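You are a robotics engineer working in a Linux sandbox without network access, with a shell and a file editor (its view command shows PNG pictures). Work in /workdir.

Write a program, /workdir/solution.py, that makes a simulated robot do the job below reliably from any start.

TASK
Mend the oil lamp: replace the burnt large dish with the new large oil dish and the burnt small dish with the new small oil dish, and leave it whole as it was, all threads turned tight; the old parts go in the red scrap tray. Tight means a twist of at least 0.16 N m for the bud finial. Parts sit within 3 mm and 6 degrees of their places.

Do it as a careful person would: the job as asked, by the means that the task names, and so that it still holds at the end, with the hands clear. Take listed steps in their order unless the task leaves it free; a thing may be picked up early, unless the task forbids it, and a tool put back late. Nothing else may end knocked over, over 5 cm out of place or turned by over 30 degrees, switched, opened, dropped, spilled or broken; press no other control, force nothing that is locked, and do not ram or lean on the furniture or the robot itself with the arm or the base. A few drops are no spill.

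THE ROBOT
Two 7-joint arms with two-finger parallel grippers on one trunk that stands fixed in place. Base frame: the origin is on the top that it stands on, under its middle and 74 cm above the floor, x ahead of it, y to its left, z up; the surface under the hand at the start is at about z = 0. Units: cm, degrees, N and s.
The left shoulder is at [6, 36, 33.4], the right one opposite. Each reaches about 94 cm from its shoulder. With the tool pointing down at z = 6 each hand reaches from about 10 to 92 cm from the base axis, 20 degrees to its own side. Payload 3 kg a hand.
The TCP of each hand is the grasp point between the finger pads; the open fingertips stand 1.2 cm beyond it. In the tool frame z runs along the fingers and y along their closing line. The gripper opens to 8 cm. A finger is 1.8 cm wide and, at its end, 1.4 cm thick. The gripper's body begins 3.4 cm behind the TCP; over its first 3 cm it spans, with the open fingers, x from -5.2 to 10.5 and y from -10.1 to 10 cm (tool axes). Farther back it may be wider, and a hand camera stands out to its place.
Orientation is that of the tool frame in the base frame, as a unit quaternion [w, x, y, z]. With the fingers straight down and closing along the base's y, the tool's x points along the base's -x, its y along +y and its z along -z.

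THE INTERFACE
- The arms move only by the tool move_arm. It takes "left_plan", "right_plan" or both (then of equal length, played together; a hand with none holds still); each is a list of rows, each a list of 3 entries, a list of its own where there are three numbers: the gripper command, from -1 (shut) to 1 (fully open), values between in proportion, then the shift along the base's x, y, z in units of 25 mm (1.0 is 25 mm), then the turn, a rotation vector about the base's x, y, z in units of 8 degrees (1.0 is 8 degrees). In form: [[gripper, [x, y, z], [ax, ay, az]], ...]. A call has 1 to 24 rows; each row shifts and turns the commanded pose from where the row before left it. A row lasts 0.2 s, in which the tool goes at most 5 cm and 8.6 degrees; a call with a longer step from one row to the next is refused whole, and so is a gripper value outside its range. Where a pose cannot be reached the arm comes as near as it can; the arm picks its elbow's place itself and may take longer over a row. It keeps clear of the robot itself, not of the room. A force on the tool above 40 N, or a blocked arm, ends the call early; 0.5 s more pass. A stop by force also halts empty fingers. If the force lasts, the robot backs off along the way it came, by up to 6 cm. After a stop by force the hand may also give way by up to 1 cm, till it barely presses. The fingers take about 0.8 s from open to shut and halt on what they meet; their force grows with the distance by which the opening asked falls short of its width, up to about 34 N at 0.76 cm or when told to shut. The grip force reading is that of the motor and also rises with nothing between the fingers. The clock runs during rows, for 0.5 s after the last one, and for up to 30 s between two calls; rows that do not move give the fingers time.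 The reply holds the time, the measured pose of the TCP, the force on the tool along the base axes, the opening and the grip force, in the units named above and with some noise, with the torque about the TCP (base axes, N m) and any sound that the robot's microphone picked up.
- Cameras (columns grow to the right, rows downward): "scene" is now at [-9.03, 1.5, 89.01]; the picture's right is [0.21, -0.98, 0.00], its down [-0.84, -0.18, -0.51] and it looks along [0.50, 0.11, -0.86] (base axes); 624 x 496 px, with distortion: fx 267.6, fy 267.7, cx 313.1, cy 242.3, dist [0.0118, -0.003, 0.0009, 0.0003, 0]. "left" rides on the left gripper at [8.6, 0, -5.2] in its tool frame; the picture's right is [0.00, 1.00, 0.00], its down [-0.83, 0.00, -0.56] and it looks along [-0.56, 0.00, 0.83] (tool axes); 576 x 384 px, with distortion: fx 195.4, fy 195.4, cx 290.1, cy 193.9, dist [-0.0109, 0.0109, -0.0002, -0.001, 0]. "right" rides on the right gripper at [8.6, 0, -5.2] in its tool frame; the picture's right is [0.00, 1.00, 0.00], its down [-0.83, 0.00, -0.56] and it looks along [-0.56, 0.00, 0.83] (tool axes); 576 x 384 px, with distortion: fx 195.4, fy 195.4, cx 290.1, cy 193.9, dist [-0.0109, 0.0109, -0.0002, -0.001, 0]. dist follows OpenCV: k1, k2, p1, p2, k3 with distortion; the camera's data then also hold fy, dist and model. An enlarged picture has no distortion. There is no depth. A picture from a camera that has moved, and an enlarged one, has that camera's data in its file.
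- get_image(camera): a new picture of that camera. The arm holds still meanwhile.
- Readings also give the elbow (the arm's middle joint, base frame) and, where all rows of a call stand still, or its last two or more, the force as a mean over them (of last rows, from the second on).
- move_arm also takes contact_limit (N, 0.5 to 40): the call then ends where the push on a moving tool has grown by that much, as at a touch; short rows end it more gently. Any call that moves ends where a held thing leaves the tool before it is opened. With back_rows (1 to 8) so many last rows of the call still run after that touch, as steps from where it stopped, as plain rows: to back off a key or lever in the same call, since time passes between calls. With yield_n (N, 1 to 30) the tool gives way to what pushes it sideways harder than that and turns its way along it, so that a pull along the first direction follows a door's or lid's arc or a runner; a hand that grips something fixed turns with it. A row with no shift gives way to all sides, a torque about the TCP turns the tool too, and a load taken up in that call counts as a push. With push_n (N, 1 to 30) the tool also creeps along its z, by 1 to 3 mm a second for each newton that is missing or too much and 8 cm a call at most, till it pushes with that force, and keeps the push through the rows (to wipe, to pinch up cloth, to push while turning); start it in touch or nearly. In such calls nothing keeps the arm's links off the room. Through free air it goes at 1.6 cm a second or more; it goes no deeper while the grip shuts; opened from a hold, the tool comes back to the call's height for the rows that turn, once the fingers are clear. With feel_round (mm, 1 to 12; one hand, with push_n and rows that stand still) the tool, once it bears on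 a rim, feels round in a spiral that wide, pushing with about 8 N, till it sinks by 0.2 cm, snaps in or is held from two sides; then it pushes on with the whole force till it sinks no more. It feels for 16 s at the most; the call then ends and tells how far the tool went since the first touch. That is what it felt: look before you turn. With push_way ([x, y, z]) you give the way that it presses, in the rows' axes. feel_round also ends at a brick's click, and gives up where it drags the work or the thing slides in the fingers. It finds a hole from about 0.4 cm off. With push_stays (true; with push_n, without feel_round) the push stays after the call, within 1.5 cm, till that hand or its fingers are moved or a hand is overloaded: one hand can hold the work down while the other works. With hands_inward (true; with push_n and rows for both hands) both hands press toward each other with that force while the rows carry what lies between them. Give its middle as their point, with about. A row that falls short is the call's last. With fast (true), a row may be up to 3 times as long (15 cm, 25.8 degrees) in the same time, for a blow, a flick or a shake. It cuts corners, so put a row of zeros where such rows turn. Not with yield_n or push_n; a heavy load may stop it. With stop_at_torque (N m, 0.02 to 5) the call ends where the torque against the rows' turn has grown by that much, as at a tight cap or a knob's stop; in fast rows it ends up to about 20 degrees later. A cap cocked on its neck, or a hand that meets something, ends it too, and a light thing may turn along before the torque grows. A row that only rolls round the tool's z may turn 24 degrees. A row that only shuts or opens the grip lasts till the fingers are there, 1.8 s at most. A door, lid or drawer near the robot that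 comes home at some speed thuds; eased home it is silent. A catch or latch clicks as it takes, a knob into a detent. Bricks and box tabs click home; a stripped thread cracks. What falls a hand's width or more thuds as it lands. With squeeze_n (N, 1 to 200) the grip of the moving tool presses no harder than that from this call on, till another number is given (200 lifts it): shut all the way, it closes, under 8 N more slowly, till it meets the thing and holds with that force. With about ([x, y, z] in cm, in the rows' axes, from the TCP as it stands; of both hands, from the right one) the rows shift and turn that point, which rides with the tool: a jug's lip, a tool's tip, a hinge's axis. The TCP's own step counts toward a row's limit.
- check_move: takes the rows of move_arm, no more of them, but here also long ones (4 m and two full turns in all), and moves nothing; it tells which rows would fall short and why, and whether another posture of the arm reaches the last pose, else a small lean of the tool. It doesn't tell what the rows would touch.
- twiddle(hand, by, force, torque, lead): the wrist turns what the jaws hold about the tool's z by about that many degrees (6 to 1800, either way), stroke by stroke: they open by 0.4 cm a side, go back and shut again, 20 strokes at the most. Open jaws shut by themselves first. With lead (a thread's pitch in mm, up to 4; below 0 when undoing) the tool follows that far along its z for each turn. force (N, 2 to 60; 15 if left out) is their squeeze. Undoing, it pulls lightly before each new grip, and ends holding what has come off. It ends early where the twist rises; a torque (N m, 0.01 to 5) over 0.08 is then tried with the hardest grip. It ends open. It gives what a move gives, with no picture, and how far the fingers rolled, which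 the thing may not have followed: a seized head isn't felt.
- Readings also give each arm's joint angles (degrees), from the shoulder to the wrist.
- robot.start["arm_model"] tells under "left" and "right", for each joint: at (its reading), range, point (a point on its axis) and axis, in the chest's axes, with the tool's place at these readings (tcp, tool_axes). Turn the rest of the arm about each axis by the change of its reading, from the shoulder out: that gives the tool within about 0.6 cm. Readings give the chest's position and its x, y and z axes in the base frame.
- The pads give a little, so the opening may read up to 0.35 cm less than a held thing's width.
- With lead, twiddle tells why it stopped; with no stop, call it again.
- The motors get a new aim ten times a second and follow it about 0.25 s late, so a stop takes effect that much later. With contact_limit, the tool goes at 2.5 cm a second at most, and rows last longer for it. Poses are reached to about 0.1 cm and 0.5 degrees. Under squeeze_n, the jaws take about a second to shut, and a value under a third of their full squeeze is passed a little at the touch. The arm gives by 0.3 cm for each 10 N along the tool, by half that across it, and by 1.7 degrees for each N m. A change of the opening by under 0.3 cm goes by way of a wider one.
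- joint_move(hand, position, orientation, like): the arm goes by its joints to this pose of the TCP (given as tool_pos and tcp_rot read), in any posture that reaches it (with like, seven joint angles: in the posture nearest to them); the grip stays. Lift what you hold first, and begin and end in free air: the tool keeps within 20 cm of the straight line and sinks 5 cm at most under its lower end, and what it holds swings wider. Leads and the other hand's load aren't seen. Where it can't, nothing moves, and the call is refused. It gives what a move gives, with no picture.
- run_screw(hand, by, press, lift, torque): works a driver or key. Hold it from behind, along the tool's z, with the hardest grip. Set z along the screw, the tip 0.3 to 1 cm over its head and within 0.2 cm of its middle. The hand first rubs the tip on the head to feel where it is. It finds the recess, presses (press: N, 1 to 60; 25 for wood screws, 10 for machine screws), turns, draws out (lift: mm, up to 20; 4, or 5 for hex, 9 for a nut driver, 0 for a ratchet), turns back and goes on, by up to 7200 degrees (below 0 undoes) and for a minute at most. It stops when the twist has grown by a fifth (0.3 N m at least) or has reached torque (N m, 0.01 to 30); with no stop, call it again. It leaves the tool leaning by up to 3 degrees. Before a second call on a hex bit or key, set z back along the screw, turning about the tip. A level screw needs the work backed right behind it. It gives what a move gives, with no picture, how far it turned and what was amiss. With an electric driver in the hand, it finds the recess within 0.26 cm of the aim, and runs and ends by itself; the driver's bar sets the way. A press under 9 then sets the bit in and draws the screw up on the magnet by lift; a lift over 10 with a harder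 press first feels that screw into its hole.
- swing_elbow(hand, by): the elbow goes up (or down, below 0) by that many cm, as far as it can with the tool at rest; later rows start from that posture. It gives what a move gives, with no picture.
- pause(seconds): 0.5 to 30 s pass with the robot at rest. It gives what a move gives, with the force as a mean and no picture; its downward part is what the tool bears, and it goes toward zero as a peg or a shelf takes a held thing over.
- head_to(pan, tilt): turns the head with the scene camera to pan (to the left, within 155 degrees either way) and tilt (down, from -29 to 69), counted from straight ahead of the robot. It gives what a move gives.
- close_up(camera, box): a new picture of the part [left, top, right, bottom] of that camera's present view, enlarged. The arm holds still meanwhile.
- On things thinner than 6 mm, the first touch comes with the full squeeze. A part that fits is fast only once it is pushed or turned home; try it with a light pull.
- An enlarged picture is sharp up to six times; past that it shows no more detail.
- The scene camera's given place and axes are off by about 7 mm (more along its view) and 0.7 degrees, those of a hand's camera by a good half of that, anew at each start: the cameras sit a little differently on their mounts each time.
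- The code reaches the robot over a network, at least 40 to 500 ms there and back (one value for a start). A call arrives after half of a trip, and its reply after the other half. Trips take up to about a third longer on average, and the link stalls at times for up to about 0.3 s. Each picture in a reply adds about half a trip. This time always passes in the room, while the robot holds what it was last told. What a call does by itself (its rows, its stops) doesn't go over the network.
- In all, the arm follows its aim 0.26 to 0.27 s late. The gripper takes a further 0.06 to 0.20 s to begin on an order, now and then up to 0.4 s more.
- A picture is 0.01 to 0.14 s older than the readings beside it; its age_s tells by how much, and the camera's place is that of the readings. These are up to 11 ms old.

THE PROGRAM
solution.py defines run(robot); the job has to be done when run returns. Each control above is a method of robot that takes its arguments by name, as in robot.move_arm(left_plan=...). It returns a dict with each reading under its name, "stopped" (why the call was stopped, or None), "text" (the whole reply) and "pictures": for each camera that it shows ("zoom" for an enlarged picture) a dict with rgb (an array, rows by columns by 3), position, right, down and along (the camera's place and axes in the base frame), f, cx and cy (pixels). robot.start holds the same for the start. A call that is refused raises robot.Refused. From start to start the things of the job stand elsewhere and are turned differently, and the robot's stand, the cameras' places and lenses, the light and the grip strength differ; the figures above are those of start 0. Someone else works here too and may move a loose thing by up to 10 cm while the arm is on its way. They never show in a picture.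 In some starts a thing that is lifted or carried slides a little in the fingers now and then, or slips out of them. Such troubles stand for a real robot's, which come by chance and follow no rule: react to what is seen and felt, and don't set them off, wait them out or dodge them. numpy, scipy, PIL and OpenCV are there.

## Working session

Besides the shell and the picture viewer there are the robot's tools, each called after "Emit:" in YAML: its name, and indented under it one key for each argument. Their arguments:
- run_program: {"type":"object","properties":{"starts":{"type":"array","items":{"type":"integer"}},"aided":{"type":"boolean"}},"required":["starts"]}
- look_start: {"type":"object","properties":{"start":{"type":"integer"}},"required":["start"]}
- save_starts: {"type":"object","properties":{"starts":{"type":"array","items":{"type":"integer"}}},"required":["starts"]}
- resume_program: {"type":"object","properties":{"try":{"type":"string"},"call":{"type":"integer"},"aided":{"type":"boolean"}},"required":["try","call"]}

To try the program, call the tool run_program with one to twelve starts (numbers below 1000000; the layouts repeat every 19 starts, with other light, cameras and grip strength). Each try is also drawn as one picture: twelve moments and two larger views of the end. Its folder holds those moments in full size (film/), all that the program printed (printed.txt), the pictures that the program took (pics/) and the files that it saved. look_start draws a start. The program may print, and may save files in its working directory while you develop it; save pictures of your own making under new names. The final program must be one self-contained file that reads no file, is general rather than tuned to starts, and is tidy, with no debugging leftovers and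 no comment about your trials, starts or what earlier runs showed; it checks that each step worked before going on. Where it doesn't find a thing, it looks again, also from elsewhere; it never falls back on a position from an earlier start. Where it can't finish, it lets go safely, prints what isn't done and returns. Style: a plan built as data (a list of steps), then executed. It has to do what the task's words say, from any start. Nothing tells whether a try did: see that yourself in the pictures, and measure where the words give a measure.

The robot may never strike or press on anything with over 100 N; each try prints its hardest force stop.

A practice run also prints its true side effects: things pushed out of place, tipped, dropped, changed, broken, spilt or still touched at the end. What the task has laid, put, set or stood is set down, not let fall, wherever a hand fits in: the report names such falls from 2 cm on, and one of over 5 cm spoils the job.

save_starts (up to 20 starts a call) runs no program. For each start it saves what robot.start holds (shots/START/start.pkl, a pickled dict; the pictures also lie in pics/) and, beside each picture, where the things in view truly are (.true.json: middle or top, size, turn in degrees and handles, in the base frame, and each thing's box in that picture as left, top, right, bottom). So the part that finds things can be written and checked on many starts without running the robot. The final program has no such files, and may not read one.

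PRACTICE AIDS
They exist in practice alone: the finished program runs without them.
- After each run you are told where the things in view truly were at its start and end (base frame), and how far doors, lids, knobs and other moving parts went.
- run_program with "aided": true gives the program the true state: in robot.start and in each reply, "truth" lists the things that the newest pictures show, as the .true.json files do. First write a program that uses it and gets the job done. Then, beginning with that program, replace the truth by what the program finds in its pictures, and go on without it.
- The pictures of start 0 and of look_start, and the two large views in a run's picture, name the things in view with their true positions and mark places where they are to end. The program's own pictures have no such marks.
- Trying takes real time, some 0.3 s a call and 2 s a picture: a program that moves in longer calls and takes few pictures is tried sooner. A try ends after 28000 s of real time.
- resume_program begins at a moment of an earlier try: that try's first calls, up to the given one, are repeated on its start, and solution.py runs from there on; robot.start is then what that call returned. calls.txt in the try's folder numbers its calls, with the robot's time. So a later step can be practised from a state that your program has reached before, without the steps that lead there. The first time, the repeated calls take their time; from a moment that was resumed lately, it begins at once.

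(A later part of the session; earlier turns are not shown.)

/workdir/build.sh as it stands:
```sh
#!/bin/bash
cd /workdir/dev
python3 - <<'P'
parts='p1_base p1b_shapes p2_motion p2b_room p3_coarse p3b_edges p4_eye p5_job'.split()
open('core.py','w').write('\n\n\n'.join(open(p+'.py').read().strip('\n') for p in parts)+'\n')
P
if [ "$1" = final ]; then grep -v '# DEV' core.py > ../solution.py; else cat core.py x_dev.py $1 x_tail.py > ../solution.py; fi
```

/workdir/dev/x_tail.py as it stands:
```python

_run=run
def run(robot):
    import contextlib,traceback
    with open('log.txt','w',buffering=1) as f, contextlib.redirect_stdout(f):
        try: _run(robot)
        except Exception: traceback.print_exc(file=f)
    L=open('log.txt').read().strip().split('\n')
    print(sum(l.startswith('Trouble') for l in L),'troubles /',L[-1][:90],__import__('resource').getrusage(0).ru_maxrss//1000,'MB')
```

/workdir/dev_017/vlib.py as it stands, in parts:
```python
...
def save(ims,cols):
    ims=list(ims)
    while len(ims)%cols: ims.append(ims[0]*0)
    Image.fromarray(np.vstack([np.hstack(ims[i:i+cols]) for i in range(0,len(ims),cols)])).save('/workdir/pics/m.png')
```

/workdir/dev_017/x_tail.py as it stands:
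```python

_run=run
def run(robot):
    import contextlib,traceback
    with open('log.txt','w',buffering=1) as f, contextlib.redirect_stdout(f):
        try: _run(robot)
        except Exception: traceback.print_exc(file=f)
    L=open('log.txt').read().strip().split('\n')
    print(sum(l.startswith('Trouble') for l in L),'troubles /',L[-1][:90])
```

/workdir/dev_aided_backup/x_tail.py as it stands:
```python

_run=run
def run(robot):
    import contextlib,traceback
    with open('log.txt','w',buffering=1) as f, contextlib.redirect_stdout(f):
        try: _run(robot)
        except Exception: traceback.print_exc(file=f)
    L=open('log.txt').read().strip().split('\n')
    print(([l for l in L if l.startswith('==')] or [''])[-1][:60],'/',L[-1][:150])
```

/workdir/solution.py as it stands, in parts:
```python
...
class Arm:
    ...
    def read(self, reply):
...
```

```bash
cd /workdir && ./build.sh final && awk 'length>120' solution.py; python3 /tmp/unused.py; grep -n "print\|DEV" solution.py; python3 -c "import ast;ast.parse(open('solution.py').read())"; OPENBLAS_NUM_THREADS=1 python3 -c "import solution"; wc -l solution.py; cp solution.py dev/final_v3.py; sed -n 1,420p solution.py
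```

```text
unused global run
1885:                print("Trouble:", trouble)
1916:            print("Not done:", "; ".join(step[0] for step in PLAN[number:]))
1918:    print("The lamp is mended.")
1918 solution.py
"""Mend the oil lamp: swap its two burnt dishes for the new ones and screw the finial tight.

Lengths are in cm and angles in degrees. A pose is a 4 x 4 matrix in the base frame. A thing's
own frame has its origin in the middle of its underside and z up its axis; a dish's x points
at one of its five spouts.
"""
from contextlib import suppress
from dataclasses import dataclass, replace

import cv2
import numpy as np
from scipy import ndimage
from scipy.spatial.transform import Rotation


class Trouble(Exception):
    """Something did not work out as it should."""


# ---------------------------------------------------------------- geometry

X, Y, Z = np.eye(3)


def turn(axis, degrees):
    pose = np.eye(4)
    pose[:3, :3] = Rotation.from_rotvec(np.asarray(axis, float) * degrees, degrees=True).as_matrix()
    return pose


def shift(vector):
    pose = np.eye(4)
    pose[:len(vector), 3] = vector
    return pose


def upright(position, yaw=0.0):
    return shift(position) @ turn(Z, yaw)


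def raised(pose, height):
    return shift(Z * height) @ pose


def inverse(pose):
    return np.linalg.inv(pose)


def carry(pose, points):
    """The points, given in the frame of a pose (or of a stack of poses), in the outer frame."""
    return points @ np.swapaxes(pose[..., :3, :3], -1, -2) + pose[..., None, :3, 3]


def length(vectors):
    return np.linalg.norm(vectors, axis=-1)


def unit(vectors):
    return vectors / np.maximum(length(vectors), 1e-9)[..., None]


def wrap(degrees, period=360.0):
    return (degrees + period / 2) % period - period / 2


def bearing(vectors):
    return np.degrees(np.arctan2(vectors[..., 1], vectors[..., 0]))


def ring(radius, height, degrees):
    angles = np.radians(degrees)
    return np.stack(np.broadcast_arrays(radius * np.cos(angles), radius * np.sin(angles), height), -1)


def lean(pose):
    """How far the z axis of a pose is from pointing straight up."""
    return float(np.degrees(np.arccos(np.clip(pose[2, 2], -1, 1))))


def difference(start, end):
    """The shift and the rotation vector, in base axes, that lead from one pose to another."""
    rotation = Rotation.from_matrix(end[:3, :3] @ start[:3, :3].T)
    return end[:3, 3] - start[:3, 3], rotation.as_rotvec(degrees=True)


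def nudged(pose, step, rotation):
    moved = turn(rotation, 1.0) @ pose
    moved[:3, 3] = pose[:3, 3] + step
    return moved


def line(start, end, pace=4.0, turn_pace=8.0):
    """Evenly spaced poses from just after start up to end."""
    step, rotation = difference(start, end)
    count = max(1, int(np.ceil(max(length(step) / pace, length(rotation) / turn_pace))))
    return [nudged(start, step * k / count, rotation * k / count) for k in range(1, count + 1)]


FINGERS_DOWN = turn(Y, 180)
ROUND = np.arange(0, 360, 30.0)


# ---------------------------------------------------------------- the things

SPOUT_SPACING = 72.0
SPOUT_WIDTH = 8.4


class Shape:
    """A turned part, from its section: a closed line of corners (radius, height, flare at the spouts, crease).

    bulk: upright cylinders (radius, height) that hold it. grip: where the TCP goes, as (radius, height).
    opening: of the jaws, to go round it. thickness: the least and the most that shut jaws read on it.
    """

    def __init__(self, section, bulk, grip=None, opening=0.0, thickness=None, rim=0.0):
        self.bulk, self.grip, self.opening, self.thickness, self.rim = bulk, grip, opening, thickness, rim
        self.radius, self.height = bulk[0][0], bulk[-1][1]
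        corners = np.array(section + section[:1], float)
        self.corners, self.sides = corners[:-1, :2], np.diff(corners[:, :2], axis=0)
        counts = np.ceil(length(self.sides) / 0.25)
        steps = np.concatenate([k + np.arange(count) / count for k, count in enumerate(counts)])
        radius, height, flare, crease = (np.interp(steps, range(len(corners)), values)[:, None] for values in corners.T)
        angles = np.arange(0, 360, 3.0)
        mesh = ring(radius + flare * np.exp(-(wrap(angles, SPOUT_SPACING) / SPOUT_WIDTH) ** 2), height, angles)
        around, along = np.roll(mesh, -1, 1) - mesh, np.roll(mesh, -1, 0) - mesh
        normals = unit(np.cross(around + np.roll(around, -1, 0), along + np.roll(along, -1, 1)))
        self.edge_middles = np.vstack([mesh + around / 2, mesh + along / 2]).reshape(-1, 3)
        self.edge_ways = np.vstack([around, along]).reshape(-1, 3)
        self.edge_faces = np.array([[normals, normals], [np.roll(normals, 1, k) for k in (0, 1)]]).reshape(2, -1, 3)
        self.edge_creases = np.repeat([(crease[:, 0] == 1) & (steps % 1 == 0), steps < 0], len(angles))
        self.edge_levels = (self.edge_faces * self.edge_middles).sum(-1)

    def edges(self, eye):
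        """The short edges that may show from a point: their middles, their ways, and the way out of the part."""
        front = self.edge_faces @ eye > self.edge_levels
        chosen = (front[0] != front[1]) | (self.edge_creases & front[0])
        return self.edge_middles[chosen], self.edge_ways[chosen], unit(self.edge_faces[:, chosen].sum(0))

    def lowest(self, pose):
        return carry(pose, self.edge_middles)[:, 2].min()

    def distance(self, points):
        flat = np.stack([length(points[..., :2]), points[..., 2]], -1)[..., None, :] - self.corners
        shares = np.clip((flat * self.sides).sum(-1) / (self.sides ** 2).sum(-1), 0, 1)
        return length(flat - shares[..., None] * self.sides).min(-1)

    def hides(self, points, eye):
        """Whether the line from each point to the eye goes through one of the part's cones."""
        along = unit(self.sides)
        across = along[:, ::-1] * [1, -1]
        start, way = points[:, None], (eye - points)[:, None]
        level, climb = (self.corners * across).sum(1) - across[:, 1] * start[..., 2], -across[:, 1] * way[..., 2]
        a, b, c = (across[:, 0] ** 2 * (u * v)[..., :2].sum(-1) - rest
                   for u, v, rest in ((way, way, climb ** 2), (way, start, climb * level), (start, start, level ** 2)))
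        root = np.sqrt(np.maximum(b * b - a * c, 0))
        share = np.array([root - b, -root - b]) / np.where(a == 0, 1e-12, a)
        hit = start + share[..., None] * way
        flat = np.stack([length(hit[..., :2]), hit[..., 2]], -1) - self.corners - self.sides / 2
        return ((np.abs(share - 0.5) < 0.5) & (np.abs((flat * across).sum(-1)) < 1e-3)
                & (np.abs((flat * along).sum(-1)) < length(self.sides) / 2)).any((0, 2))


def dish_shape(rim):
    wall = [(1.0, 0, 0, 1), (0.36, 1.28, 0.02, 0), (0.01, 1.94, 0.127, 0), (0.06, 2.0, 0.133, 0), (0.18, 2.0, 0.129, 0),
            (0.24, 1.86, 0.11, 0), (0.6, 1.1, 0.04, 0), (0.96, 0.3, 0, 1)]
    section = [(rim - inside, height, rim * flare, crease) for inside, height, flare, crease in wall]
    return Shape([(0.5, 0, 0, 1), *section, (0.36, 0.3, 0, 1)], ((1.13 * rim, 2.0),),
                 (rim - 0.04, 2.2), 1.3, (0.2, 0.7), rim)


def round_shape(corners, *details):
    return Shape([(radius, height, 0, crease) for radius, height, crease in corners], *details)


LARGE_DISH = dish_shape(5.8)
SMALL_DISH = dish_shape(4.2)
FOOT = round_shape([(0, 0, 0), (5.8, 0, 0), (6, 0.63, 1), (5.2, 0.9, 1), (4.97, 1.3, 1), (3.28, 1.67, 1),
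                    (1.42, 2.85, 1), (1.2, 3.6, 0), (1.82, 4.4, 1),
                    (0.3, 4.4, 1), (0.3, 11.27, 0), (0.2, 11.4, 1), (0, 11.4, 0)],
                   ((6.0, 0.7), (5.2, 1.5), (3.4, 2.6), (1.9, 4.4), (0.4, 11.4)))
STEM = round_shape([(0.36, 0, 1), (1.5, 0, 1), (1.49, 0.4, 1), (0.91, 0.7, 1), (0.8, 1.3, 0), (1.38, 2.33, 0),
                    (1.38, 3.27, 0), (0.8, 4.3, 0), (0.91, 4.9, 1), (1.49, 5.2, 1), (1.5, 5.6, 1), (0.36, 5.6, 1)],
                   ((1.5, 5.6),), (0, 3.7), 4.2, (2.3, 3.1))
FINIAL = round_shape([(0, 0, 0), (1.1, 0, 1), (1.1, 0.3, 1), (0.75, 0.7, 1), (0.74, 1.74, 0), (1.22, 2.54, 0),
                      (1.22, 3.69, 0), (0.37, 5.16, 0), (0.1, 5.8, 1), (0, 5.8, 0)],
                     ((1.3, 5.8),), (0, 3.2), 3.6, (2.1, 2.8))

WALL_SLOPE = 23.0
ROD_TOP = 11.4
THREAD_PITCH, THREAD_LENGTH = 0.1, 0.62
TIGHT = 0.28        # N m, with a margin over what is asked
TRAY_HALF, TRAY_FLOOR, TRAY_HEIGHT = np.array([10.0, 13.0]), 0.4, 2.2
LEAFLET_HALF, LEAFLET_FRONT = np.array([15.25, 21.0]), -9.65
LEAFLET_FACE = shift(X * LEAFLET_FRONT) @ turn(Y, -60.5) @ shift(X * LEAFLET_HALF[0])


@dataclass(eq=False)
class Part:
    name: str
    shape: Shape
    seat: float                 # its height on the lamp
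    colour: str
    place: str                  # upright on the "lamp", "table" or "tray"; else "hand", "loose" or "lost"
    pose: np.ndarray = None
    measured: bool = False      # whether its pose comes from a close look

    def middle(self):
        return self.pose[:3, 3] + self.pose[:3, 2] * self.shape.height / 2

    def fills(self, point):
        """Whether this part leaves no room for another to have its middle at a point."""
        if self.shape.rim:
            return length(point - self.middle()) < 0.3
        return self.shape.distance(carry(inverse(self.pose), point[None]))[0] < 0.6

    def hulls(self, margin=0.0):
        return [carry(self.pose, np.vstack([ring(radius + margin, z, ROUND) for z in (0, height)]))
                for radius, height in self.shape.bulk]


def lamp_parts():
    return [Part("foot", FOOT, 0.0, "brass", "lamp"),
            Part("burnt large dish", LARGE_DISH, 4.4, "dark", "lamp"),
            Part("stem", STEM, 4.7, "brass", "lamp"),
            Part("burnt small dish", SMALL_DISH, 10.3, "dark", "lamp"),
            Part("finial", FINIAL, 10.6, "brass", "lamp"),
            Part("new large dish", LARGE_DISH, 4.4, "brass", "table"),
            Part("new small dish", SMALL_DISH, 10.3, "brass", "table")]


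@dataclass
class Grip:
    """A way to hold a part. The tool's poses in the part's frame differ only by a turn of the part."""
    poses: np.ndarray
    opening: float
    thickness: tuple


def from_side(slant):
    return shift([0.45, 0, 2.95]) @ turn(Y, slant)


RIGHTING = turn(Z, 180) @ from_side(62) @ FINGERS_DOWN      # the grip by which a slim part that lies is stood up


def grips(shape, unusual=False):
    """A dish is pinched by its wall between two spouts, and a slim part is taken from above.

    The unusual grips come at a slant, or take a slim part from its side or by its ends.
    """
    radius, height = shape.grip
    jaws = shape.opening, shape.thickness
    if shape.rim:
        pinch = shift([radius, 0, height]) @ turn(Y, WALL_SLOPE)
        firsts = [(turn(Z, SPOUT_SPACING / 2 + aside) @ pinch @ shift(Z * abs(slant) / 100) @ turn(X, slant)
                   @ turn(Z, side), jaws)
                  for aside in (0, -12, 12) for slant in ((-25, 25) if unusual else (0,)) for side in (90, -90)]
    elif unusual:
        firsts = [(from_side(slant) @ turn(Z, side), jaws) for slant in (34, 62, 90, 120) for side in (0, 180)]
        firsts += [(from_side(90) @ turn(Z, side), (7.0, (5.1, 6.0))) for side in (90, -90)]
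    else:
        firsts = [(shift(Z * height), jaws)]
    spins = np.array([turn(Z, spin) for spin in np.arange(0, 360, SPOUT_SPACING if shape.rim else 10)])
    return [Grip(spins @ first @ FINGERS_DOWN, *jaws) for first, jaws in firsts]


# ---------------------------------------------------------------- the arms

# Balls (x, y, z, radius) in the tool frame that cover the hand, its camera and the wrist.
HAND_BALLS = np.array(
    [(x, y, -4.4, 1.0) for x in (-1.2, 1.2) for y in np.linspace(-9.2, 9.2, 15)]
    + [(0, y, -8.0, 3.2) for y in np.linspace(-7.2, 7.2, 7)]
    + [(-2.2, 0, -7.0, 3.2), (8.7, 0, -5.8, 2.4), (5.5, 0, -8.5, 2.5), (0, 6, -13.0, 3.0), (0, -6, -13.0, 3.0)]
    + [(0, 0, z, 5.0) for z in (-13, -17, -21, -25)])
FINGER_BALLS = np.array([(0, 0.7, 0.1, 1.0), (0, 0.7, -1.0, 1.0), (0, 1.3, -2.4, 1.3)]
                        + [(x, y, 1.1, 0.1) for x in (-0.8, 0.8) for y in (0.1, 1.3)])
# Balls that cover the links: the joint they are placed from, the joint whose axis runs along the link and
# the way along it, the joint whose axis runs across the link and the way along that, and the radius.
SHOULDER_BALLS = [(1, 0, -7, 1, -4, 5.8), (1, 0, 0, 1, -7.5, 5.6), (1, 0, 0, 1, 0, 5.8), (1, 2, 0, 1, 7.5, 5.6),
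                  (1, 2, 7, 1, 4, 5.8), (1, 2, 14, 1, 0, 6.5), (1, 2, 22, 1, 0, 7.0)]
FOREARM_BALLS = [(3, 2, 0, 3, 6, 8.0), (3, 2, 0, 3, -6, 8.0), (4, 4, -29, 5, 0, 8.5), (4, 4, -22, 5, 0, 7.5),
                 (4, 4, -17, 5, 5, 5.5), (4, 4, -9, 5, 8.3, 4.5), (4, 4, 0, 5, 8, 5.0), (4, 4, 0, 5, 0, 5.5)]
ROWS_PER_CALL = 24


class Chain:
    """The kinematics of one arm, with its elbow up."""

    def __init__(self, model, chest):
        self.readings = np.array(model["at"])
        self.limits = np.array(model["range"])
        self.points = np.array(model["point"]) + chest
        self.axes = unit(np.array(model["axis"]))
        self.tool = shift(np.array(model["tcp"]) + chest)
        self.tool[:3, :3] = np.array(model["tool_axes"]).T
        self.shoulder = self.points[0]
        self.sense = np.sign(self.axes[0, 2])

    def forward(self, angles):
        frame = np.tile(np.eye(4), (len(angles), 1, 1))
        points, axes = [], []
        for point, axis, change in zip(self.points, self.axes, (angles - self.readings).T):
            points.append(frame[:, :3, :3] @ point + frame[:, :3, 3])
            axes.append(frame[:, :3, :3] @ axis)
            joint = np.tile(np.eye(4), (len(angles), 1, 1))
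            joint[:, :3, :3] = Rotation.from_rotvec(np.outer(change, axis), degrees=True).as_matrix()
            joint[:, :3, 3] = point - joint[:, :3, :3] @ point
            frame = frame @ joint
        return np.stack(points, 1), np.stack(axes, 1), frame @ self.tool

    def spin(self, poses):
        """The tool's turn about the vertical, counted so that it lies in the wrist's range."""
        plain = poses @ FINGERS_DOWN
        spin = np.degrees(np.arctan2(plain[..., 1, 0] - plain[..., 0, 1], plain[..., 0, 0] + plain[..., 1, 1]))
        wrist = poses[..., :3, 3] - 20.0 * poses[..., :3, 2]
        middle = bearing(wrist - self.shoulder) - self.sense * self.limits[6].mean()
        return middle + wrap(spin - middle)

    def solve(self, poses, facing=None):
        """For each pose: the balls that cover the arm, how many degrees it is inside the easy range, its angles.

        The shoulder faces the given way, or else the wrist.
        """
        heading = bearing(poses[:, :3, 3] - 20.0 * poses[:, :3, 2] - self.shoulder)
        angles = np.tile([0.0, -10.0, 0.0, 125.0, 0.0, 60.0, 0.0], (len(poses), 1))
        angles[:, 0] = self.sense * (heading if facing is None else facing)
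        angles[:, 2] = self.sense * heading - angles[:, 0]
        angles[:, 6] = self.sense * (heading - self.spin(poses))
        for _ in range(12):
            points, axes, tool = self.forward(angles)
            twist = Rotation.from_matrix(poses[:, :3, :3] @ np.swapaxes(tool[:, :3, :3], 1, 2)).as_rotvec()
            error = np.hstack([poses[:, :3, 3] - tool[:, :3, 3], 20 * twist])
            slope = np.concatenate([np.cross(axes, tool[:, None, :3, 3] - points), 20 * axes], 2)
            slope[:, 2 if facing is None else 0] = 0
            normal = slope @ np.swapaxes(slope, 1, 2) + np.eye(7)
            change = np.degrees(np.linalg.solve(normal, slope @ error[..., None])[..., 0])
            angles += change / np.maximum(1, np.abs(change).max(1, keepdims=True) / 25)
        low = np.array([-120, -62, -100, 58, -85, 10, self.limits[6, 0] + 35])
        high = np.array([120, 85, 100, 167, 85, 150, self.limits[6, 1] - 35])
        ease = np.minimum(angles - low, high - angles).min(1)
        return link_balls(points, axes * self.sense), np.where(length(error) < 0.3, ease, -90.0), angles


def link_balls(points, axes):
    """Balls that cover an arm from the shoulder to the wrist, from its joints' places and axes."""
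    return np.stack([np.insert(points[:, joint] + way * axes[:, along] + side * axes[:, across], 3, radius, 1)
                     for joint, along, way, across, side, radius in SHOULDER_BALLS + FOREARM_BALLS], 1)


def placed_balls(poses, balls):
    centres = carry(poses, balls[:, :3])
    return np.concatenate([centres, np.broadcast_to(balls[:, 3:], centres.shape[:-1] + (1,))], -1)


def over_table(balls):
    return (balls[..., 2] - 1.15 * balls[..., 3]).min(-1)


def tool_balls(opening):
    finger = FINGER_BALLS + [0, opening / 2, 0, 0]
    return np.vstack([HAND_BALLS, finger, finger * [1, -1, 1, 1]])


class Arm:
    """One arm: its readings, the pose it was last told to take, and its plain moves."""

    def __init__(self, robot, name):
        self.robot, self.name = robot, name
        self.chain = Chain(robot.start["arm_model"][name], np.array(robot.start["chest position"]))
        self.read(robot.start)
        self.aim = self.pose
        self.opening = self.width
        self.load = None        # the part in the hand
        self.hold = None        # its pose in the tool frame
        self.grasp = None       # the Grip that holds it
        self.shunned = []       # poses that did not work out

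    def read(self, reply):
        w, x, y, z = reply[self.name + "_tcp_rot"]
        self.pose = shift(reply[self.name + "_tool_pos"])
        self.pose[:3, :3] = Rotation.from_quat([x, y, z, w]).as_matrix()
        self.force = np.array(reply.get(self.name + "_mean force", reply[self.name + "_wrist_force"]))
        self.width = reply[self.name + "_grip_width"]
        self.angles = np.array(reply[self.name + "_joint angles"])
        self.hemmed_in = "meet the other arm" in reply["text"]
        return reply

    def balls(self):
        points, axes, _ = self.chain.forward(self.angles[None])
        links = link_balls(points, axes * self.chain.sense)[0]
        return np.vstack([links, placed_balls(self.pose, tool_balls(self.width))])

    def follow(self, poses, **options):
        """Go through the poses, one row each; return why the arm stopped early, or None."""
        for first in range(0, len(poses), ROWS_PER_CALL):
            rows, jaws = [], float(np.clip(self.opening / 4 - 1, -1, 1))
            for pose in poses[first:first + ROWS_PER_CALL]:
                step, rotation = difference(self.aim, pose)
                rows.append([jaws, np.round(step / 2.5, 6).tolist(), np.round(rotation / 8, 6).tolist()])
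                self.aim = pose
            reply = self.read(self.robot.move_arm(**{self.name + "_plan": rows}, **options))
            stopped = reply["stopped"] or "out of reach" * ("out of reach" in reply["text"])
            if self.load and ("left the tool" in stopped or self.width < self.grasp.thickness[0] / 2):
                raise Trouble(f"the {self.unload('lost').name} slipped out of the {self.name} hand")
            if stopped:
                self.aim = self.pose
                return stopped
        return None

    def unload(self, place):
        part, self.load = self.load, None
        part.pose, part.place = self.pose @ self.hold, place
        return part

    def setting(self, poses):
        """The tool's poses that set the load down in these poses; it leans if else the hand would meet the table."""
        pose, shape = poses.reshape(-1, 4, 4)[0], self.load.shape
        tool = pose @ inverse(self.hold)
        axis = unit(np.cross(Z, tool[:3, 2]))
```

Emit:
run_program:
  starts: [3000,3001,3002,3003,3004,3005,3006,3007,3008,3009,3010,3011]
  aided: false

```text
start 3000: the program ran to its end; ended at 561 s after 376 calls; force stops 0; side effects: none; picture: runs/054_start3000/film.png
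truly, at the start (base frame, cm): oil lamp foot middle [28.7, -18.9, 5.7], turned -109.0 degrees; large oil dish middle [16.8, -2.5, 1.0], turned -173.0 degrees; small oil dish middle [29.7, 19.8, 1.0], turned 165.0 degrees; bud finial middle [28.7, -18.9, 13.5], turned -109.0 degrees; burnt large dish middle [28.4, -18.8, 5.4], turned -109.0 degrees; burnt small dish middle [28.5, -18.8, 11.3], turned -109.0 degrees; scrap top [29.0, -51.0, 0.4], turned -90.0 degrees; leaflet middle [56.3, -19.6, 13.3], turned -99.0 degrees; red scrap tray middle [29.0, -51.0, 1.1], turned -90.0 degrees
truly, at the end (base frame, cm): oil lamp foot middle [28.7, -18.9, 5.7], turned -109.0 degrees; large oil dish middle [28.4, -18.8, 5.4], turned -109.0 degrees; lamp stem middle [28.7, -18.9, 7.5], turned -167.0 degrees; small oil dish middle [28.6, -18.7, 11.3], turned 178.0 degrees; bud finial middle [28.7, -18.9, 13.5], turned 108.0 degrees; burnt large dish middle [24.1, -51.2, 1.4], turned 144.0 degrees; burnt small dish middle [36.2, -50.7, 1.4], turned 99.0 degrees; red scrap tray middle [29.0, -51.0, 1.1], turned -90.0 degrees
Trouble: the new large dish does not go all the way down
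The lamp is mended.

start 3001: the program ran to its end; ended at 633 s after 402 calls; force stops 0; side effects: none; picture: runs/054_start3001/film.png
truly, at the start (base frame, cm): oil lamp foot middle [28.3, -27.5, 5.7], turned -111.0 degrees; large oil dish middle [19.9, -5.9, 1.0], turned 27.0 degrees; lamp stem middle [28.3, -27.5, 7.5], turned -111.0 degrees; small oil dish middle [18.2, 10.5, 1.0], turned -144.0 degrees; bud finial middle [28.3, -27.5, 13.5], turned -111.0 degrees; burnt large dish middle [28.0, -27.4, 5.4], turned -111.0 degrees; burnt small dish middle [28.0, -27.4, 11.3], turned -111.0 degrees; scrap top [29.0, -56.0, 0.4], turned -90.0 degrees; leaflet middle [54.9, -20.1, 13.3], turned -95.0 degrees; red scrap tray middle [29.0, -56.0, 1.1], turned -90.0 degrees
truly, at the end (base frame, cm): oil lamp foot middle [28.3, -27.4, 5.7], turned -111.0 degrees; large oil dish middle [28.6, -27.3, 5.4], turned 105.0 degrees; lamp stem middle [28.2, -27.3, 7.5], turned -119.0 degrees; small oil dish middle [28.2, -27.5, 11.3], turned -40.0 degrees; bud finial middle [28.3, -27.4, 13.5], turned -18.0 degrees; burnt large dish middle [34.8, -53.4, 1.4], turned 113.0 degrees; burnt small dish middle [22.5, -59.5, 1.4], turned -157.0 degrees; scrap top [29.0, -56.0, 0.4], turned -90.0 degrees; red scrap tray middle [29.0, -56.0, 1.1], turned -90.0 degrees
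Trouble: the new large dish slipped out of the left hand
The lamp is mended.

start 3002: the program ran to its end; ended at 698 s after 410 calls; force stops 0; side effects: none; picture: runs/054_start3002/film.png
truly, at the start (base frame, cm): oil lamp foot middle [18.1, 2.9, 5.7], turned -102.0 degrees; large oil dish middle [21.8, 53.3, 1.0], turned -80.0 degrees; small oil dish middle [35.7, 25.2, 1.0], turned -61.0 degrees; bud finial middle [18.1, 2.9, 13.5], turned -102.0 degrees; burnt large dish middle [17.7, 3.0, 5.4], turned -102.0 degrees; burnt small dish middle [17.8, 3.0, 11.3], turned -102.0 degrees; scrap top [29.0, -21.0, 0.4], turned -90.0 degrees; leaflet middle [58.1, 15.4, 13.3], turned -87.0 degrees
truly, at the end (base frame, cm): oil lamp foot middle [18.1, 2.9, 5.7], turned -102.0 degrees; large oil dish middle [18.1, 3.2, 5.4], turned -174.0 degrees; lamp stem middle [18.1, 2.9, 7.5], turned -161.0 degrees; small oil dish middle [18.0, 2.8, 11.3], turned -30.0 degrees; bud finial middle [18.1, 2.9, 13.5], turned 114.0 degrees; burnt large dish middle [33.6, -21.3, 1.4], turned -36.0 degrees; burnt small dish middle [21.4, -17.2, 1.4], turned -110.0 degrees; scrap top [29.0, -21.0, 0.4], turned -90.0 degrees; red scrap tray middle [29.0, -21.0, 1.1], turned -90.0 degrees
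The lamp is mended.

start 3003: the program ran to its end; ended at 642 s after 405 calls; force stops 0; side effects: none; picture: runs/054_start3003/film.png
truly, at the start (base frame, cm): oil lamp foot middle [37.8, -13.3, 5.7], turned -52.0 degrees; large oil dish middle [22.0, 3.3, 1.0], turned 88.0 degrees; lamp stem middle [37.8, -13.3, 7.5], turned -52.0 degrees; small oil dish middle [7.0, 20.0, 1.0], turned 108.0 degrees; bud finial middle [37.8, -13.3, 13.5], turned -52.0 degrees; burnt large dish middle [37.6, -13.5, 5.4], turned -52.0 degrees; burnt small dish middle [37.6, -13.4, 11.3], turned -52.0 degrees; scrap top [56.6, -36.8, 0.4], turned -45.0 degrees; red scrap tray middle [56.6, -36.8, 1.1], turned -45.0 degrees; leaflet middle [63.0, -0.1, 13.3], turned -42.0 degrees
truly, at the end (base frame, cm): oil lamp foot middle [37.8, -13.2, 5.7], turned -53.0 degrees; large oil dish middle [38.1, -13.2, 5.4], turned 91.0 degrees; lamp stem middle [37.7, -13.1, 7.5], turned -18.0 degrees; small oil dish middle [38.0, -13.1, 11.3], turned 92.0 degrees; bud finial middle [37.8, -13.2, 13.5], turned 8.0 degrees; burnt large dish middle [59.6, -32.9, 1.4], turned -99.0 degrees; burnt small dish middle [48.8, -39.3, 1.4], turned -8.0 degrees; scrap top [56.6, -36.8, 0.4], turned -45.0 degrees
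Trouble: the left hand did not get hold of the stem
The lamp is mended.

start 3004: the program ran to its end; ended at 569 s after 346 calls; force stops 0; side effects: none; picture: runs/054_start3004/film.png
truly, at the start (base frame, cm): oil lamp foot middle [40.6, -15.1, 5.7], turned -34.0 degrees; large oil dish middle [13.6, -16.1, 1.0], turned -161.0 degrees; lamp stem middle [40.6, -15.1, 7.5], turned -34.0 degrees; small oil dish middle [27.9, 9.1, 1.0], turned 124.0 degrees; bud finial middle [40.6, -15.1, 13.5], turned -34.0 degrees; burnt large dish middle [40.4, -15.4, 5.4], turned -34.0 degrees; burnt small dish middle [40.5, -15.3, 11.3], turned -34.0 degrees; scrap top [56.6, -36.8, 0.4], turned -45.0 degrees; leaflet middle [62.6, 3.4, 13.3], turned -45.0 degrees; red scrap tray middle [56.6, -36.8, 1.1], turned -45.0 degrees
truly, at the end (base frame, cm): oil lamp foot middle [40.6, -15.0, 5.7], turned -34.0 degrees; large oil dish middle [40.7, -14.7, 5.4], turned -178.0 degrees; lamp stem middle [40.6, -15.0, 7.5], turned -163.0 degrees; small oil dish middle [40.6, -14.7, 11.3], turned -178.0 degrees; bud finial middle [40.6, -15.0, 13.5], turned 118.0 degrees; burnt large dish middle [59.9, -33.0, 1.4], turned -144.0 degrees; burnt small dish middle [49.0, -39.1, 1.4], turned 6.0 degrees; scrap top [56.6, -36.8, 0.4], turned -45.0 degrees; red scrap tray middle [56.6, -36.8, 1.1], turned -45.0 degrees
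The lamp is mended.

start 3005: the program ran to its end; ended at 602 s after 357 calls; force stops 0; side effects: none; picture: runs/054_start3005/film.png
truly, at the start (base frame, cm): oil lamp foot middle [39.5, -23.8, 5.7], turned -65.0 degrees; large oil dish middle [20.5, -11.4, 1.0], turned 178.0 degrees; lamp stem middle [39.5, -23.8, 7.5], turned -65.0 degrees; small oil dish middle [49.4, 8.7, 1.0], turned -157.0 degrees; bud finial middle [39.5, -23.8, 13.5], turned -65.0 degrees; burnt large dish middle [39.2, -23.9, 5.4], turned -65.0 degrees; burnt small dish middle [39.3, -23.9, 11.3], turned -65.0 degrees; scrap top [39.0, -51.0, 0.4], turned -90.0 degrees; leaflet middle [70.9, -27.1, 13.3], turned -91.0 degrees; red scrap tray middle [39.0, -51.0, 1.1], turned -90.0 degrees
truly, at the end (base frame, cm): oil lamp foot middle [39.5, -23.8, 5.7], turned -65.0 degrees; large oil dish middle [39.6, -23.5, 5.4], turned 151.0 degrees; lamp stem middle [39.5, -23.7, 7.5], turned -58.0 degrees; small oil dish middle [39.6, -23.6, 11.3], turned 150.0 degrees; bud finial middle [39.5, -23.8, 13.5], turned 110.0 degrees; burnt large dish middle [43.9, -51.2, 1.4], turned -68.0 degrees; burnt small dish middle [31.9, -47.6, 1.4], turned -54.0 degrees; scrap top [39.0, -51.0, 0.4], turned -90.0 degrees; red scrap tray middle [39.0, -51.0, 1.1], turned -90.0 degrees
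The lamp is mended.

start 3006: the program ran to its end; ended at 624 s after 399 calls; force stops 0; side effects: none; picture: runs/054_start3006/film.png
truly, at the start (base frame, cm): oil lamp foot middle [32.6, -17.4, 5.7], turned -85.0 degrees; large oil dish middle [17.0, 0.7, 1.0], turned -45.0 degrees; lamp stem middle [32.6, -17.4, 7.5], turned -85.0 degrees; small oil dish middle [9.1, 19.4, 1.0], turned -156.0 degrees; bud finial middle [32.6, -17.4, 13.5], turned -85.0 degrees; burnt large dish middle [32.3, -17.4, 5.4], turned -85.0 degrees; burnt small dish middle [32.4, -17.4, 11.3], turned -85.0 degrees; scrap top [56.6, -36.8, 0.4], turned -45.0 degrees; leaflet middle [64.5, 0.2, 13.3], turned -44.0 degrees; red scrap tray middle [56.6, -36.8, 1.1], turned -45.0 degrees
truly, at the end (base frame, cm): oil lamp foot middle [32.6, -17.3, 5.7], turned -85.0 degrees; large oil dish middle [32.3, -17.3, 5.4], turned -85.0 degrees; lamp stem middle [32.7, -17.3, 7.5], turned -97.0 degrees; small oil dish middle [32.5, -17.0, 11.3], turned -157.0 degrees; bud finial middle [32.6, -17.3, 13.5], turned -31.0 degrees; burnt large dish middle [61.5, -34.8, 1.4], turned -40.0 degrees; burnt small dish middle [48.8, -38.8, 1.4], turned -84.0 degrees; scrap top [56.6, -36.8, 0.4], turned -45.0 degrees
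Trouble: the finial does not go all the way down
The lamp is mended.

start 3007: the program ran to its end; ended at 599 s after 383 calls; force stops 0; side effects: none; picture: runs/054_start3007/film.png
truly, at the start (base frame, cm): oil lamp foot middle [20.6, -15.4, 5.7], turned -61.0 degrees; large oil dish middle [30.4, -33.1, 1.0], turned -91.0 degrees; lamp stem middle [20.6, -15.4, 7.5], turned -61.0 degrees; small oil dish middle [13.7, 2.4, 1.0], turned 108.0 degrees; bud finial middle [20.6, -15.4, 13.5], turned -61.0 degrees; burnt large dish middle [20.3, -15.5, 5.4], turned -61.0 degrees; burnt small dish middle [20.4, -15.5, 11.3], turned -61.0 degrees; scrap top [24.0, -56.0, 0.4], turned -90.0 degrees; leaflet middle [52.4, -30.4, 13.3], turned -88.0 degrees; red scrap tray middle [24.0, -56.0, 1.1], turned -90.0 degrees
truly, at the end (base frame, cm): oil lamp foot middle [20.6, -15.3, 5.7], turned -61.0 degrees; large oil dish middle [20.3, -15.1, 5.4], turned -133.0 degrees; small oil dish middle [20.9, -15.3, 11.3], turned 83.0 degrees; bud finial middle [20.6, -15.3, 13.5], turned 104.0 degrees; burnt large dish middle [19.1, -55.9, 1.4], turned -144.0 degrees; burnt small dish middle [31.2, -56.1, 1.4], turned 171.0 degrees; scrap top [24.0, -56.0, 0.4], turned -90.0 degrees; red scrap tray middle [24.0, -56.0, 1.1], turned -90.0 degrees; leaflet middle [52.4, -30.4, 13.3], turned -88.0 degrees
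The lamp is mended.

start 3008: the program ran to its end; ended at 540 s after 358 calls; force stops 0; side effects: none; picture: runs/054_start3008/film.png
truly, at the start (base frame, cm): oil lamp foot middle [32.3, -22.8, 5.7], turned -100.0 degrees; large oil dish middle [15.1, -9.7, 1.0], turned -59.0 degrees; lamp stem middle [32.3, -22.8, 7.5], turned -100.0 degrees; small oil dish middle [27.8, 8.5, 1.0], turned -84.0 degrees; bud finial middle [32.3, -22.8, 13.5], turned -100.0 degrees; burnt large dish middle [32.0, -22.8, 5.4], turned -100.0 degrees; burnt small dish middle [32.1, -22.8, 11.3], turned -100.0 degrees; scrap top [56.6, -36.8, 0.4], turned -45.0 degrees; leaflet middle [62.3, -0.5, 13.3], turned -47.0 degrees; red scrap tray middle [56.6, -36.8, 1.1], turned -45.0 degrees
truly, at the end (base frame, cm): oil lamp foot middle [32.3, -22.8, 5.7], turned -100.0 degrees; large oil dish middle [32.0, -22.8, 5.4], turned -100.0 degrees; lamp stem middle [32.3, -22.8, 7.5], turned -99.0 degrees; small oil dish middle [32.1, -23.0, 11.3], turned -28.0 degrees; bud finial middle [32.3, -22.8, 13.5], turned -71.0 degrees; burnt large dish middle [58.7, -31.5, 1.4], turned 144.0 degrees; burnt small dish middle [54.2, -44.3, 1.4], turned -94.0 degrees; scrap top [56.6, -36.8, 0.4], turned -45.0 degrees
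The lamp is mended.

start 3009: the program ran to its end; ended at 739 s after 464 calls; force stops 0; side effects: none; picture: runs/054_start3009/film.png
truly, at the start (base frame, cm): oil lamp foot middle [32.6, -19.5, 5.7], turned -155.0 degrees; large oil dish middle [38.2, 25.2, 1.0], turned -81.0 degrees; lamp stem middle [32.6, -19.5, 7.5], turned -155.0 degrees; small oil dish middle [20.4, 17.1, 1.0], turned 127.0 degrees; bud finial middle [32.6, -19.5, 13.5], turned -155.0 degrees; burnt large dish middle [32.5, -19.2, 5.4], turned -155.0 degrees; burnt small dish middle [32.5, -19.3, 11.3], turned -155.0 degrees; scrap top [34.0, -46.0, 0.4], turned -90.0 degrees; leaflet middle [56.4, -8.6, 13.3], turned -99.0 degrees; red scrap tray middle [34.0, -46.0, 1.1], turned -90.0 degrees
truly, at the end (base frame, cm): oil lamp foot middle [32.6, -19.5, 5.7], turned -155.0 degrees; large oil dish middle [32.6, -19.8, 5.4], turned -12.0 degrees; lamp stem middle [32.5, -19.5, 7.5], turned -160.0 degrees; small oil dish middle [32.7, -19.4, 11.3], turned 133.0 degrees; bud finial middle [32.6, -19.5, 13.5], turned -135.0 degrees; burnt large dish middle [39.5, -44.3, 1.4], turned 39.0 degrees; scrap top [34.0, -46.0, 0.4], turned -90.0 degrees
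Trouble: the new small dish slipped out of the right hand
The lamp is mended.

start 3010: the program ran to its end; ended at 781 s after 438 calls; force stops 0; side effects: none; picture: runs/054_start3010/film.png
truly, at the start (base frame, cm): oil lamp foot middle [28.8, -21.3, 5.7], turned -60.0 degrees; large oil dish middle [13.0, -12.5, 1.0], turned 142.0 degrees; lamp stem middle [28.8, -21.3, 7.5], turned -60.0 degrees; small oil dish middle [27.5, 6.5, 1.0], turned 141.0 degrees; bud finial middle [28.8, -21.3, 13.5], turned -60.0 degrees; burnt large dish middle [28.5, -21.4, 5.4], turned -60.0 degrees; burnt small dish middle [28.6, -21.4, 11.3], turned -60.0 degrees; scrap top [56.6, -36.8, 0.4], turned -45.0 degrees; leaflet middle [59.3, -2.4, 13.3], turned -48.0 degrees; red scrap tray middle [56.6, -36.8, 1.1], turned -45.0 degrees
truly, at the end (base frame, cm): oil lamp foot middle [28.8, -21.4, 5.7], turned -60.0 degrees; large oil dish middle [29.1, -21.4, 5.4], turned 85.0 degrees; lamp stem middle [28.8, -21.4, 7.5], turned -112.0 degrees; small oil dish middle [29.0, -21.5, 11.3], turned 83.0 degrees; bud finial middle [28.8, -21.4, 13.5], turned 3.0 degrees; burnt large dish middle [60.2, -32.9, 1.4], turned -159.0 degrees; burnt small dish middle [51.8, -42.0, 1.4], turned -55.0 degrees; scrap top [56.6, -36.8, 0.4], turned -45.0 degrees; red scrap tray middle [56.6, -36.8, 1.1], turned -45.0 degrees
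Trouble: the burnt large dish slipped out of the right hand
Trouble: the new small dish does not go over the rod
The lamp is mended.

start 3011: the program ran to its end; ended at 636 s after 345 calls; force stops 0; side effects: none; picture: runs/054_start3011/film.png
truly, at the start (base frame, cm): oil lamp foot middle [35.2, -21.1, 5.7], turned -84.0 degrees; large oil dish middle [51.3, 13.2, 1.0], turned 160.0 degrees; lamp stem middle [35.2, -21.1, 7.5], turned -84.0 degrees; small oil dish middle [42.0, 28.9, 1.0], turned -147.0 degrees; bud finial middle [35.2, -21.1, 13.5], turned -84.0 degrees; burnt large dish middle [34.9, -21.1, 5.4], turned -84.0 degrees; burnt small dish middle [35.0, -21.1, 11.3], turned -84.0 degrees; scrap top [34.0, -46.0, 0.4], turned -90.0 degrees; leaflet middle [61.4, -26.2, 13.3], turned -85.0 degrees; red scrap tray middle [34.0, -46.0, 1.1], turned -90.0 degrees
truly, at the end (base frame, cm): oil lamp foot middle [35.2, -21.1, 5.7], turned -84.0 degrees; large oil dish middle [35.1, -20.9, 5.4], turned -157.0 degrees; lamp stem middle [35.3, -21.1, 7.5], turned -79.0 degrees; small oil dish middle [35.0, -21.2, 11.3], turned -85.0 degrees; bud finial middle [35.2, -21.1, 13.5], turned -21.0 degrees; burnt large dish middle [39.4, -45.7, 1.4], turned -84.0 degrees; burnt small dish middle [27.3, -50.1, 1.4], turned -99.0 degrees; scrap top [34.0, -46.0, 0.4], turned -90.0 degrees
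The lamp is mended.
```

View /workdir/runs/054_start3009/film.png

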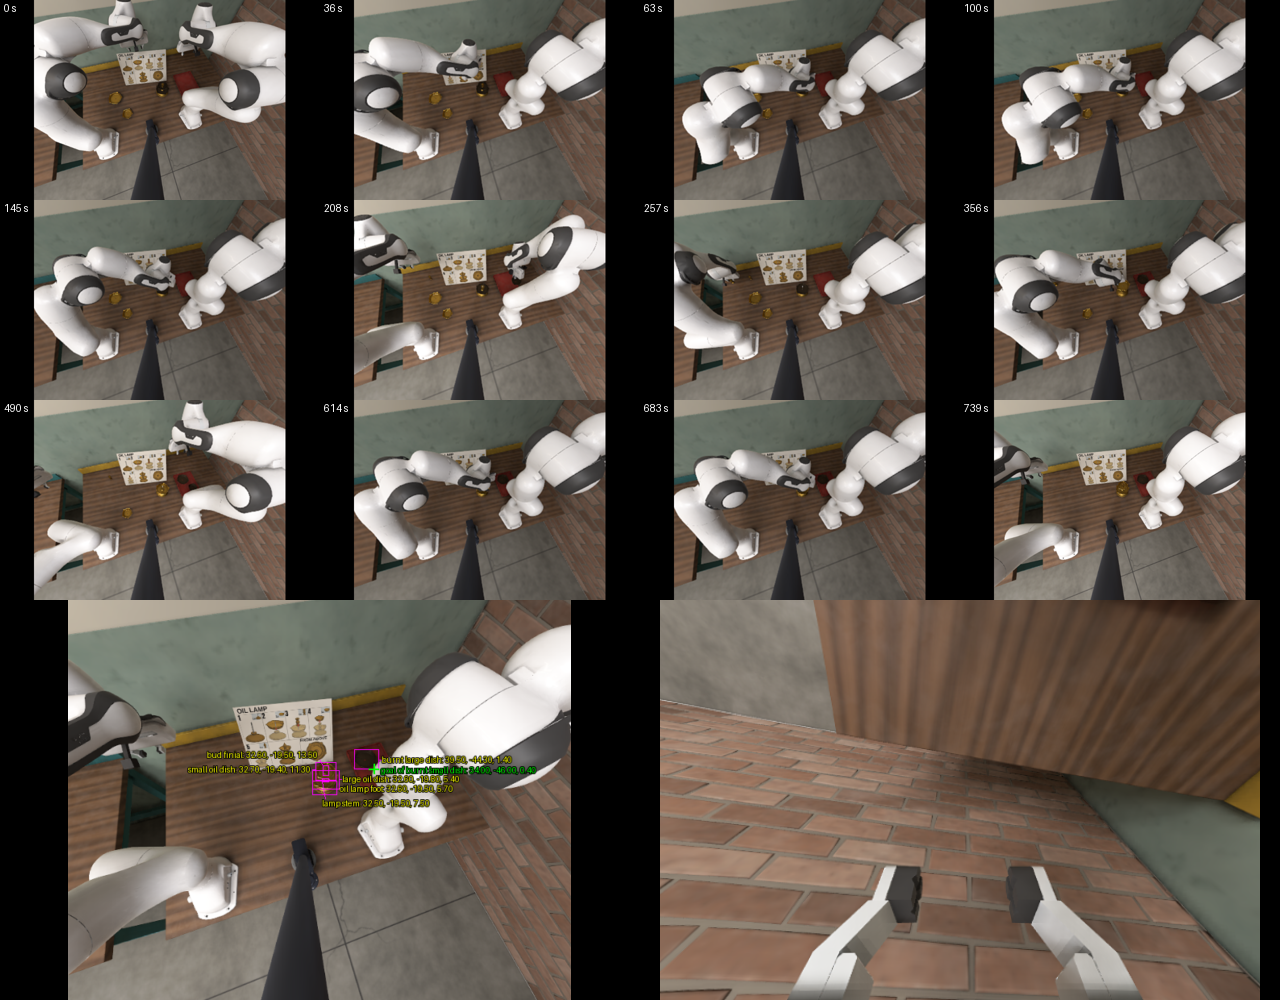

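```bash
cd /workdir; ls runs/054_start3009 runs/054_start3009/film; ls runs/054_start3009/pics | tail -8; head -c 1500 runs/054_start3000/calls.txt; grep -h "Trouble" runs/05[0-2]_*/log.txt runs/04[89]_*/printed.txt 2>/dev/null | sort | uniq -c | sort -rn
```

```text
runs/054_start3009:
calls.txt
film
film.png
pics
printed.txt
solution.py

runs/054_start3009/film:
00_0s.png
01_36s.png
02_63s.png
03_100s.png
04_145s.png
05_208s.png
06_257s.png
07_356s.png
08_490s.png
09_614s.png
10_683s.png
11_739s.png
451_zoom.json
451_zoom.png
455_zoom.json
455_zoom.png
506_zoom.json
506_zoom.png
512_scene.json
512_scene.png
1 0.9 s move_arm
2 0.9 s get_image
3 1.8 s move_arm
4 1.9 s get_image
5 5.4 s move_arm
6 7.2 s move_arm
7 9.0 s move_arm
8 9.1 s get_image
9 14.4 s move_arm
10 16.6 s move_arm
11 18.1 s joint_move
12 19.3 s move_arm
13 19.3 s get_image
14 23.5 s joint_move
15 25.7 s move_arm
16 27.1 s joint_move
17 29.4 s move_arm
18 30.8 s move_arm
19 31.6 s move_arm
20 31.6 s close_up
21 33.9 s move_arm
22 34.6 s move_arm
23 34.7 s close_up
24 36.9 s move_arm
25 38.2 s joint_move
26 40.3 s move_arm
27 42.3 s move_arm
28 43.1 s move_arm
29 43.1 s close_up
30 45.3 s move_arm
31 46.1 s move_arm
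32 46.9 s move_arm
33 46.9 s close_up
34 51.7 s move_arm
35 51.7 s close_up
36 52.9 s move_arm
37 55.3 s move_arm
38 56.0 s move_arm
39 56.9 s move_arm
40 57.9 s move_arm
41 60.8 s move_arm
42 62.2 s move_arm
43 64.8 s move_arm
44 65.8 s move_arm
45 68.7 s move_arm
46 69.7 s move_arm
47 72.2 s move_arm
48 73.2 s move_arm
49 74.4 s move_arm
50 77.3 s move_arm
51 78.8 s move_arm
52 81.4 s move_arm
53 82.3 s move_arm
54 83.3 s move_arm
55 86.3 s move_arm
56 88.1 s move_arm
57 90.7 s move_arm
58 91.8 s move_arm
59 94.8 s move_arm
60 95.9 s move_arm
61 98.5 s move_arm
62 99.5 s move_arm
63 100.4 s move_arm
64 101.4 s move_arm
65 104.4 s move_arm
66 105.3 s move_arm
67 108.1 s move_arm
68 109.0 s move_arm
69 110.0 s move_arm
70 113.0 s move_arm
71 114.1 s move_arm
72 116.7 s move_arm
73 117.9 s move_arm
74 120.8 s move_arm
75 121.8 s move_arm
76 124.4 s move_arm
77 125.7 s move_arm
78 128.7 s move_arm
79 129.      6 Trouble: the finial slipped out of the right hand
      6 Trouble: no hand can bring the finial to the table
      3 Trouble: the finial has not come to the table
      2 Trouble: the new large dish does not go all the way down
      1 Trouble: the stem does not go over the rod
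      1 Trouble: the right hand did not get hold of the finial
      1 Trouble: the new large dish slipped out of the left hand
      1 Trouble: the finial is not where it should be
      1 Trouble: the burnt small dish slipped out of the right hand
      1 Trouble: the burnt large dish slipped out of the right hand
```

```bash
cd /workdir && ls runs/054_start3009/pics | grep png | tr '\n' ' '; python3 - <<'P'
from PIL import Image
import glob
a=Image.open('runs/054_start3009/film/08_490s.png'); print(a.size)
w,h=a.size
c=a.crop((int(w*.45),int(h*.3),int(w*.7),int(h*.58))).resize((700,620),Image.LANCZOS)
fs=sorted(glob.glob('runs/054_start3009/pics/*_right.png')+glob.glob('runs/054_start3009/pics/*_left.png'))
print(fs)
out=Image.new('RGB',(700+576,768)); out.paste(c,(0,0))
for k,f in enumerate(fs[-2:]): out.paste(Image.open(f),(700,384*k))
out.save('/tmp/t3009.png')
P
```

```text
000_left.png 000_right.png 000_scene.png 002_left.png 004_right.png 009_scene.png 018_zoom.png 023_zoom.png 030_zoom.png 036_zoom.png 039_zoom.png 115_zoom.png 122_zoom.png 128_zoom.png 138_zoom.png 148_zoom.png 154_right.png 156_zoom.png 162_zoom.png 163_right.png 172_zoom.png 181_zoom.png 186_zoom.png 191_zoom.png 202_zoom.png 212_zoom.png 220_right.png 222_zoom.png 227_zoom.png 228_right.png 237_zoom.png 239_zoom.png 246_zoom.png 252_zoom.png 253_zoom.png 254_zoom.png 271_zoom.png 277_zoom.png 284_zoom.png 289_zoom.png 290_zoom.png 291_zoom.png 302_zoom.png 312_zoom.png 317_zoom.png 320_zoom.png 328_zoom.png 340_zoom.png 343_zoom.png 363_scene.png 372_zoom.png 375_zoom.png 380_zoom.png 386_zoom.png 389_zoom.png 398_zoom.png 402_zoom.png 403_zoom.png 404_zoom.png 414_zoom.png 427_zoom.png 432_zoom.png 438_zoom.png 439_zoom.png 440_zoom.png 451_zoom.png 455_zoom.png 506_zoom.png 512_scene.png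 (640, 400)
['runs/054_start3009/pics/000_left.png', 'runs/054_start3009/pics/000_right.png', 'runs/054_start3009/pics/002_left.png', 'runs/054_start3009/pics/004_right.png', 'runs/054_start3009/pics/154_right.png', 'runs/054_start3009/pics/163_right.png', 'runs/054_start3009/pics/220_right.png', 'runs/054_start3009/pics/228_right.png']
```

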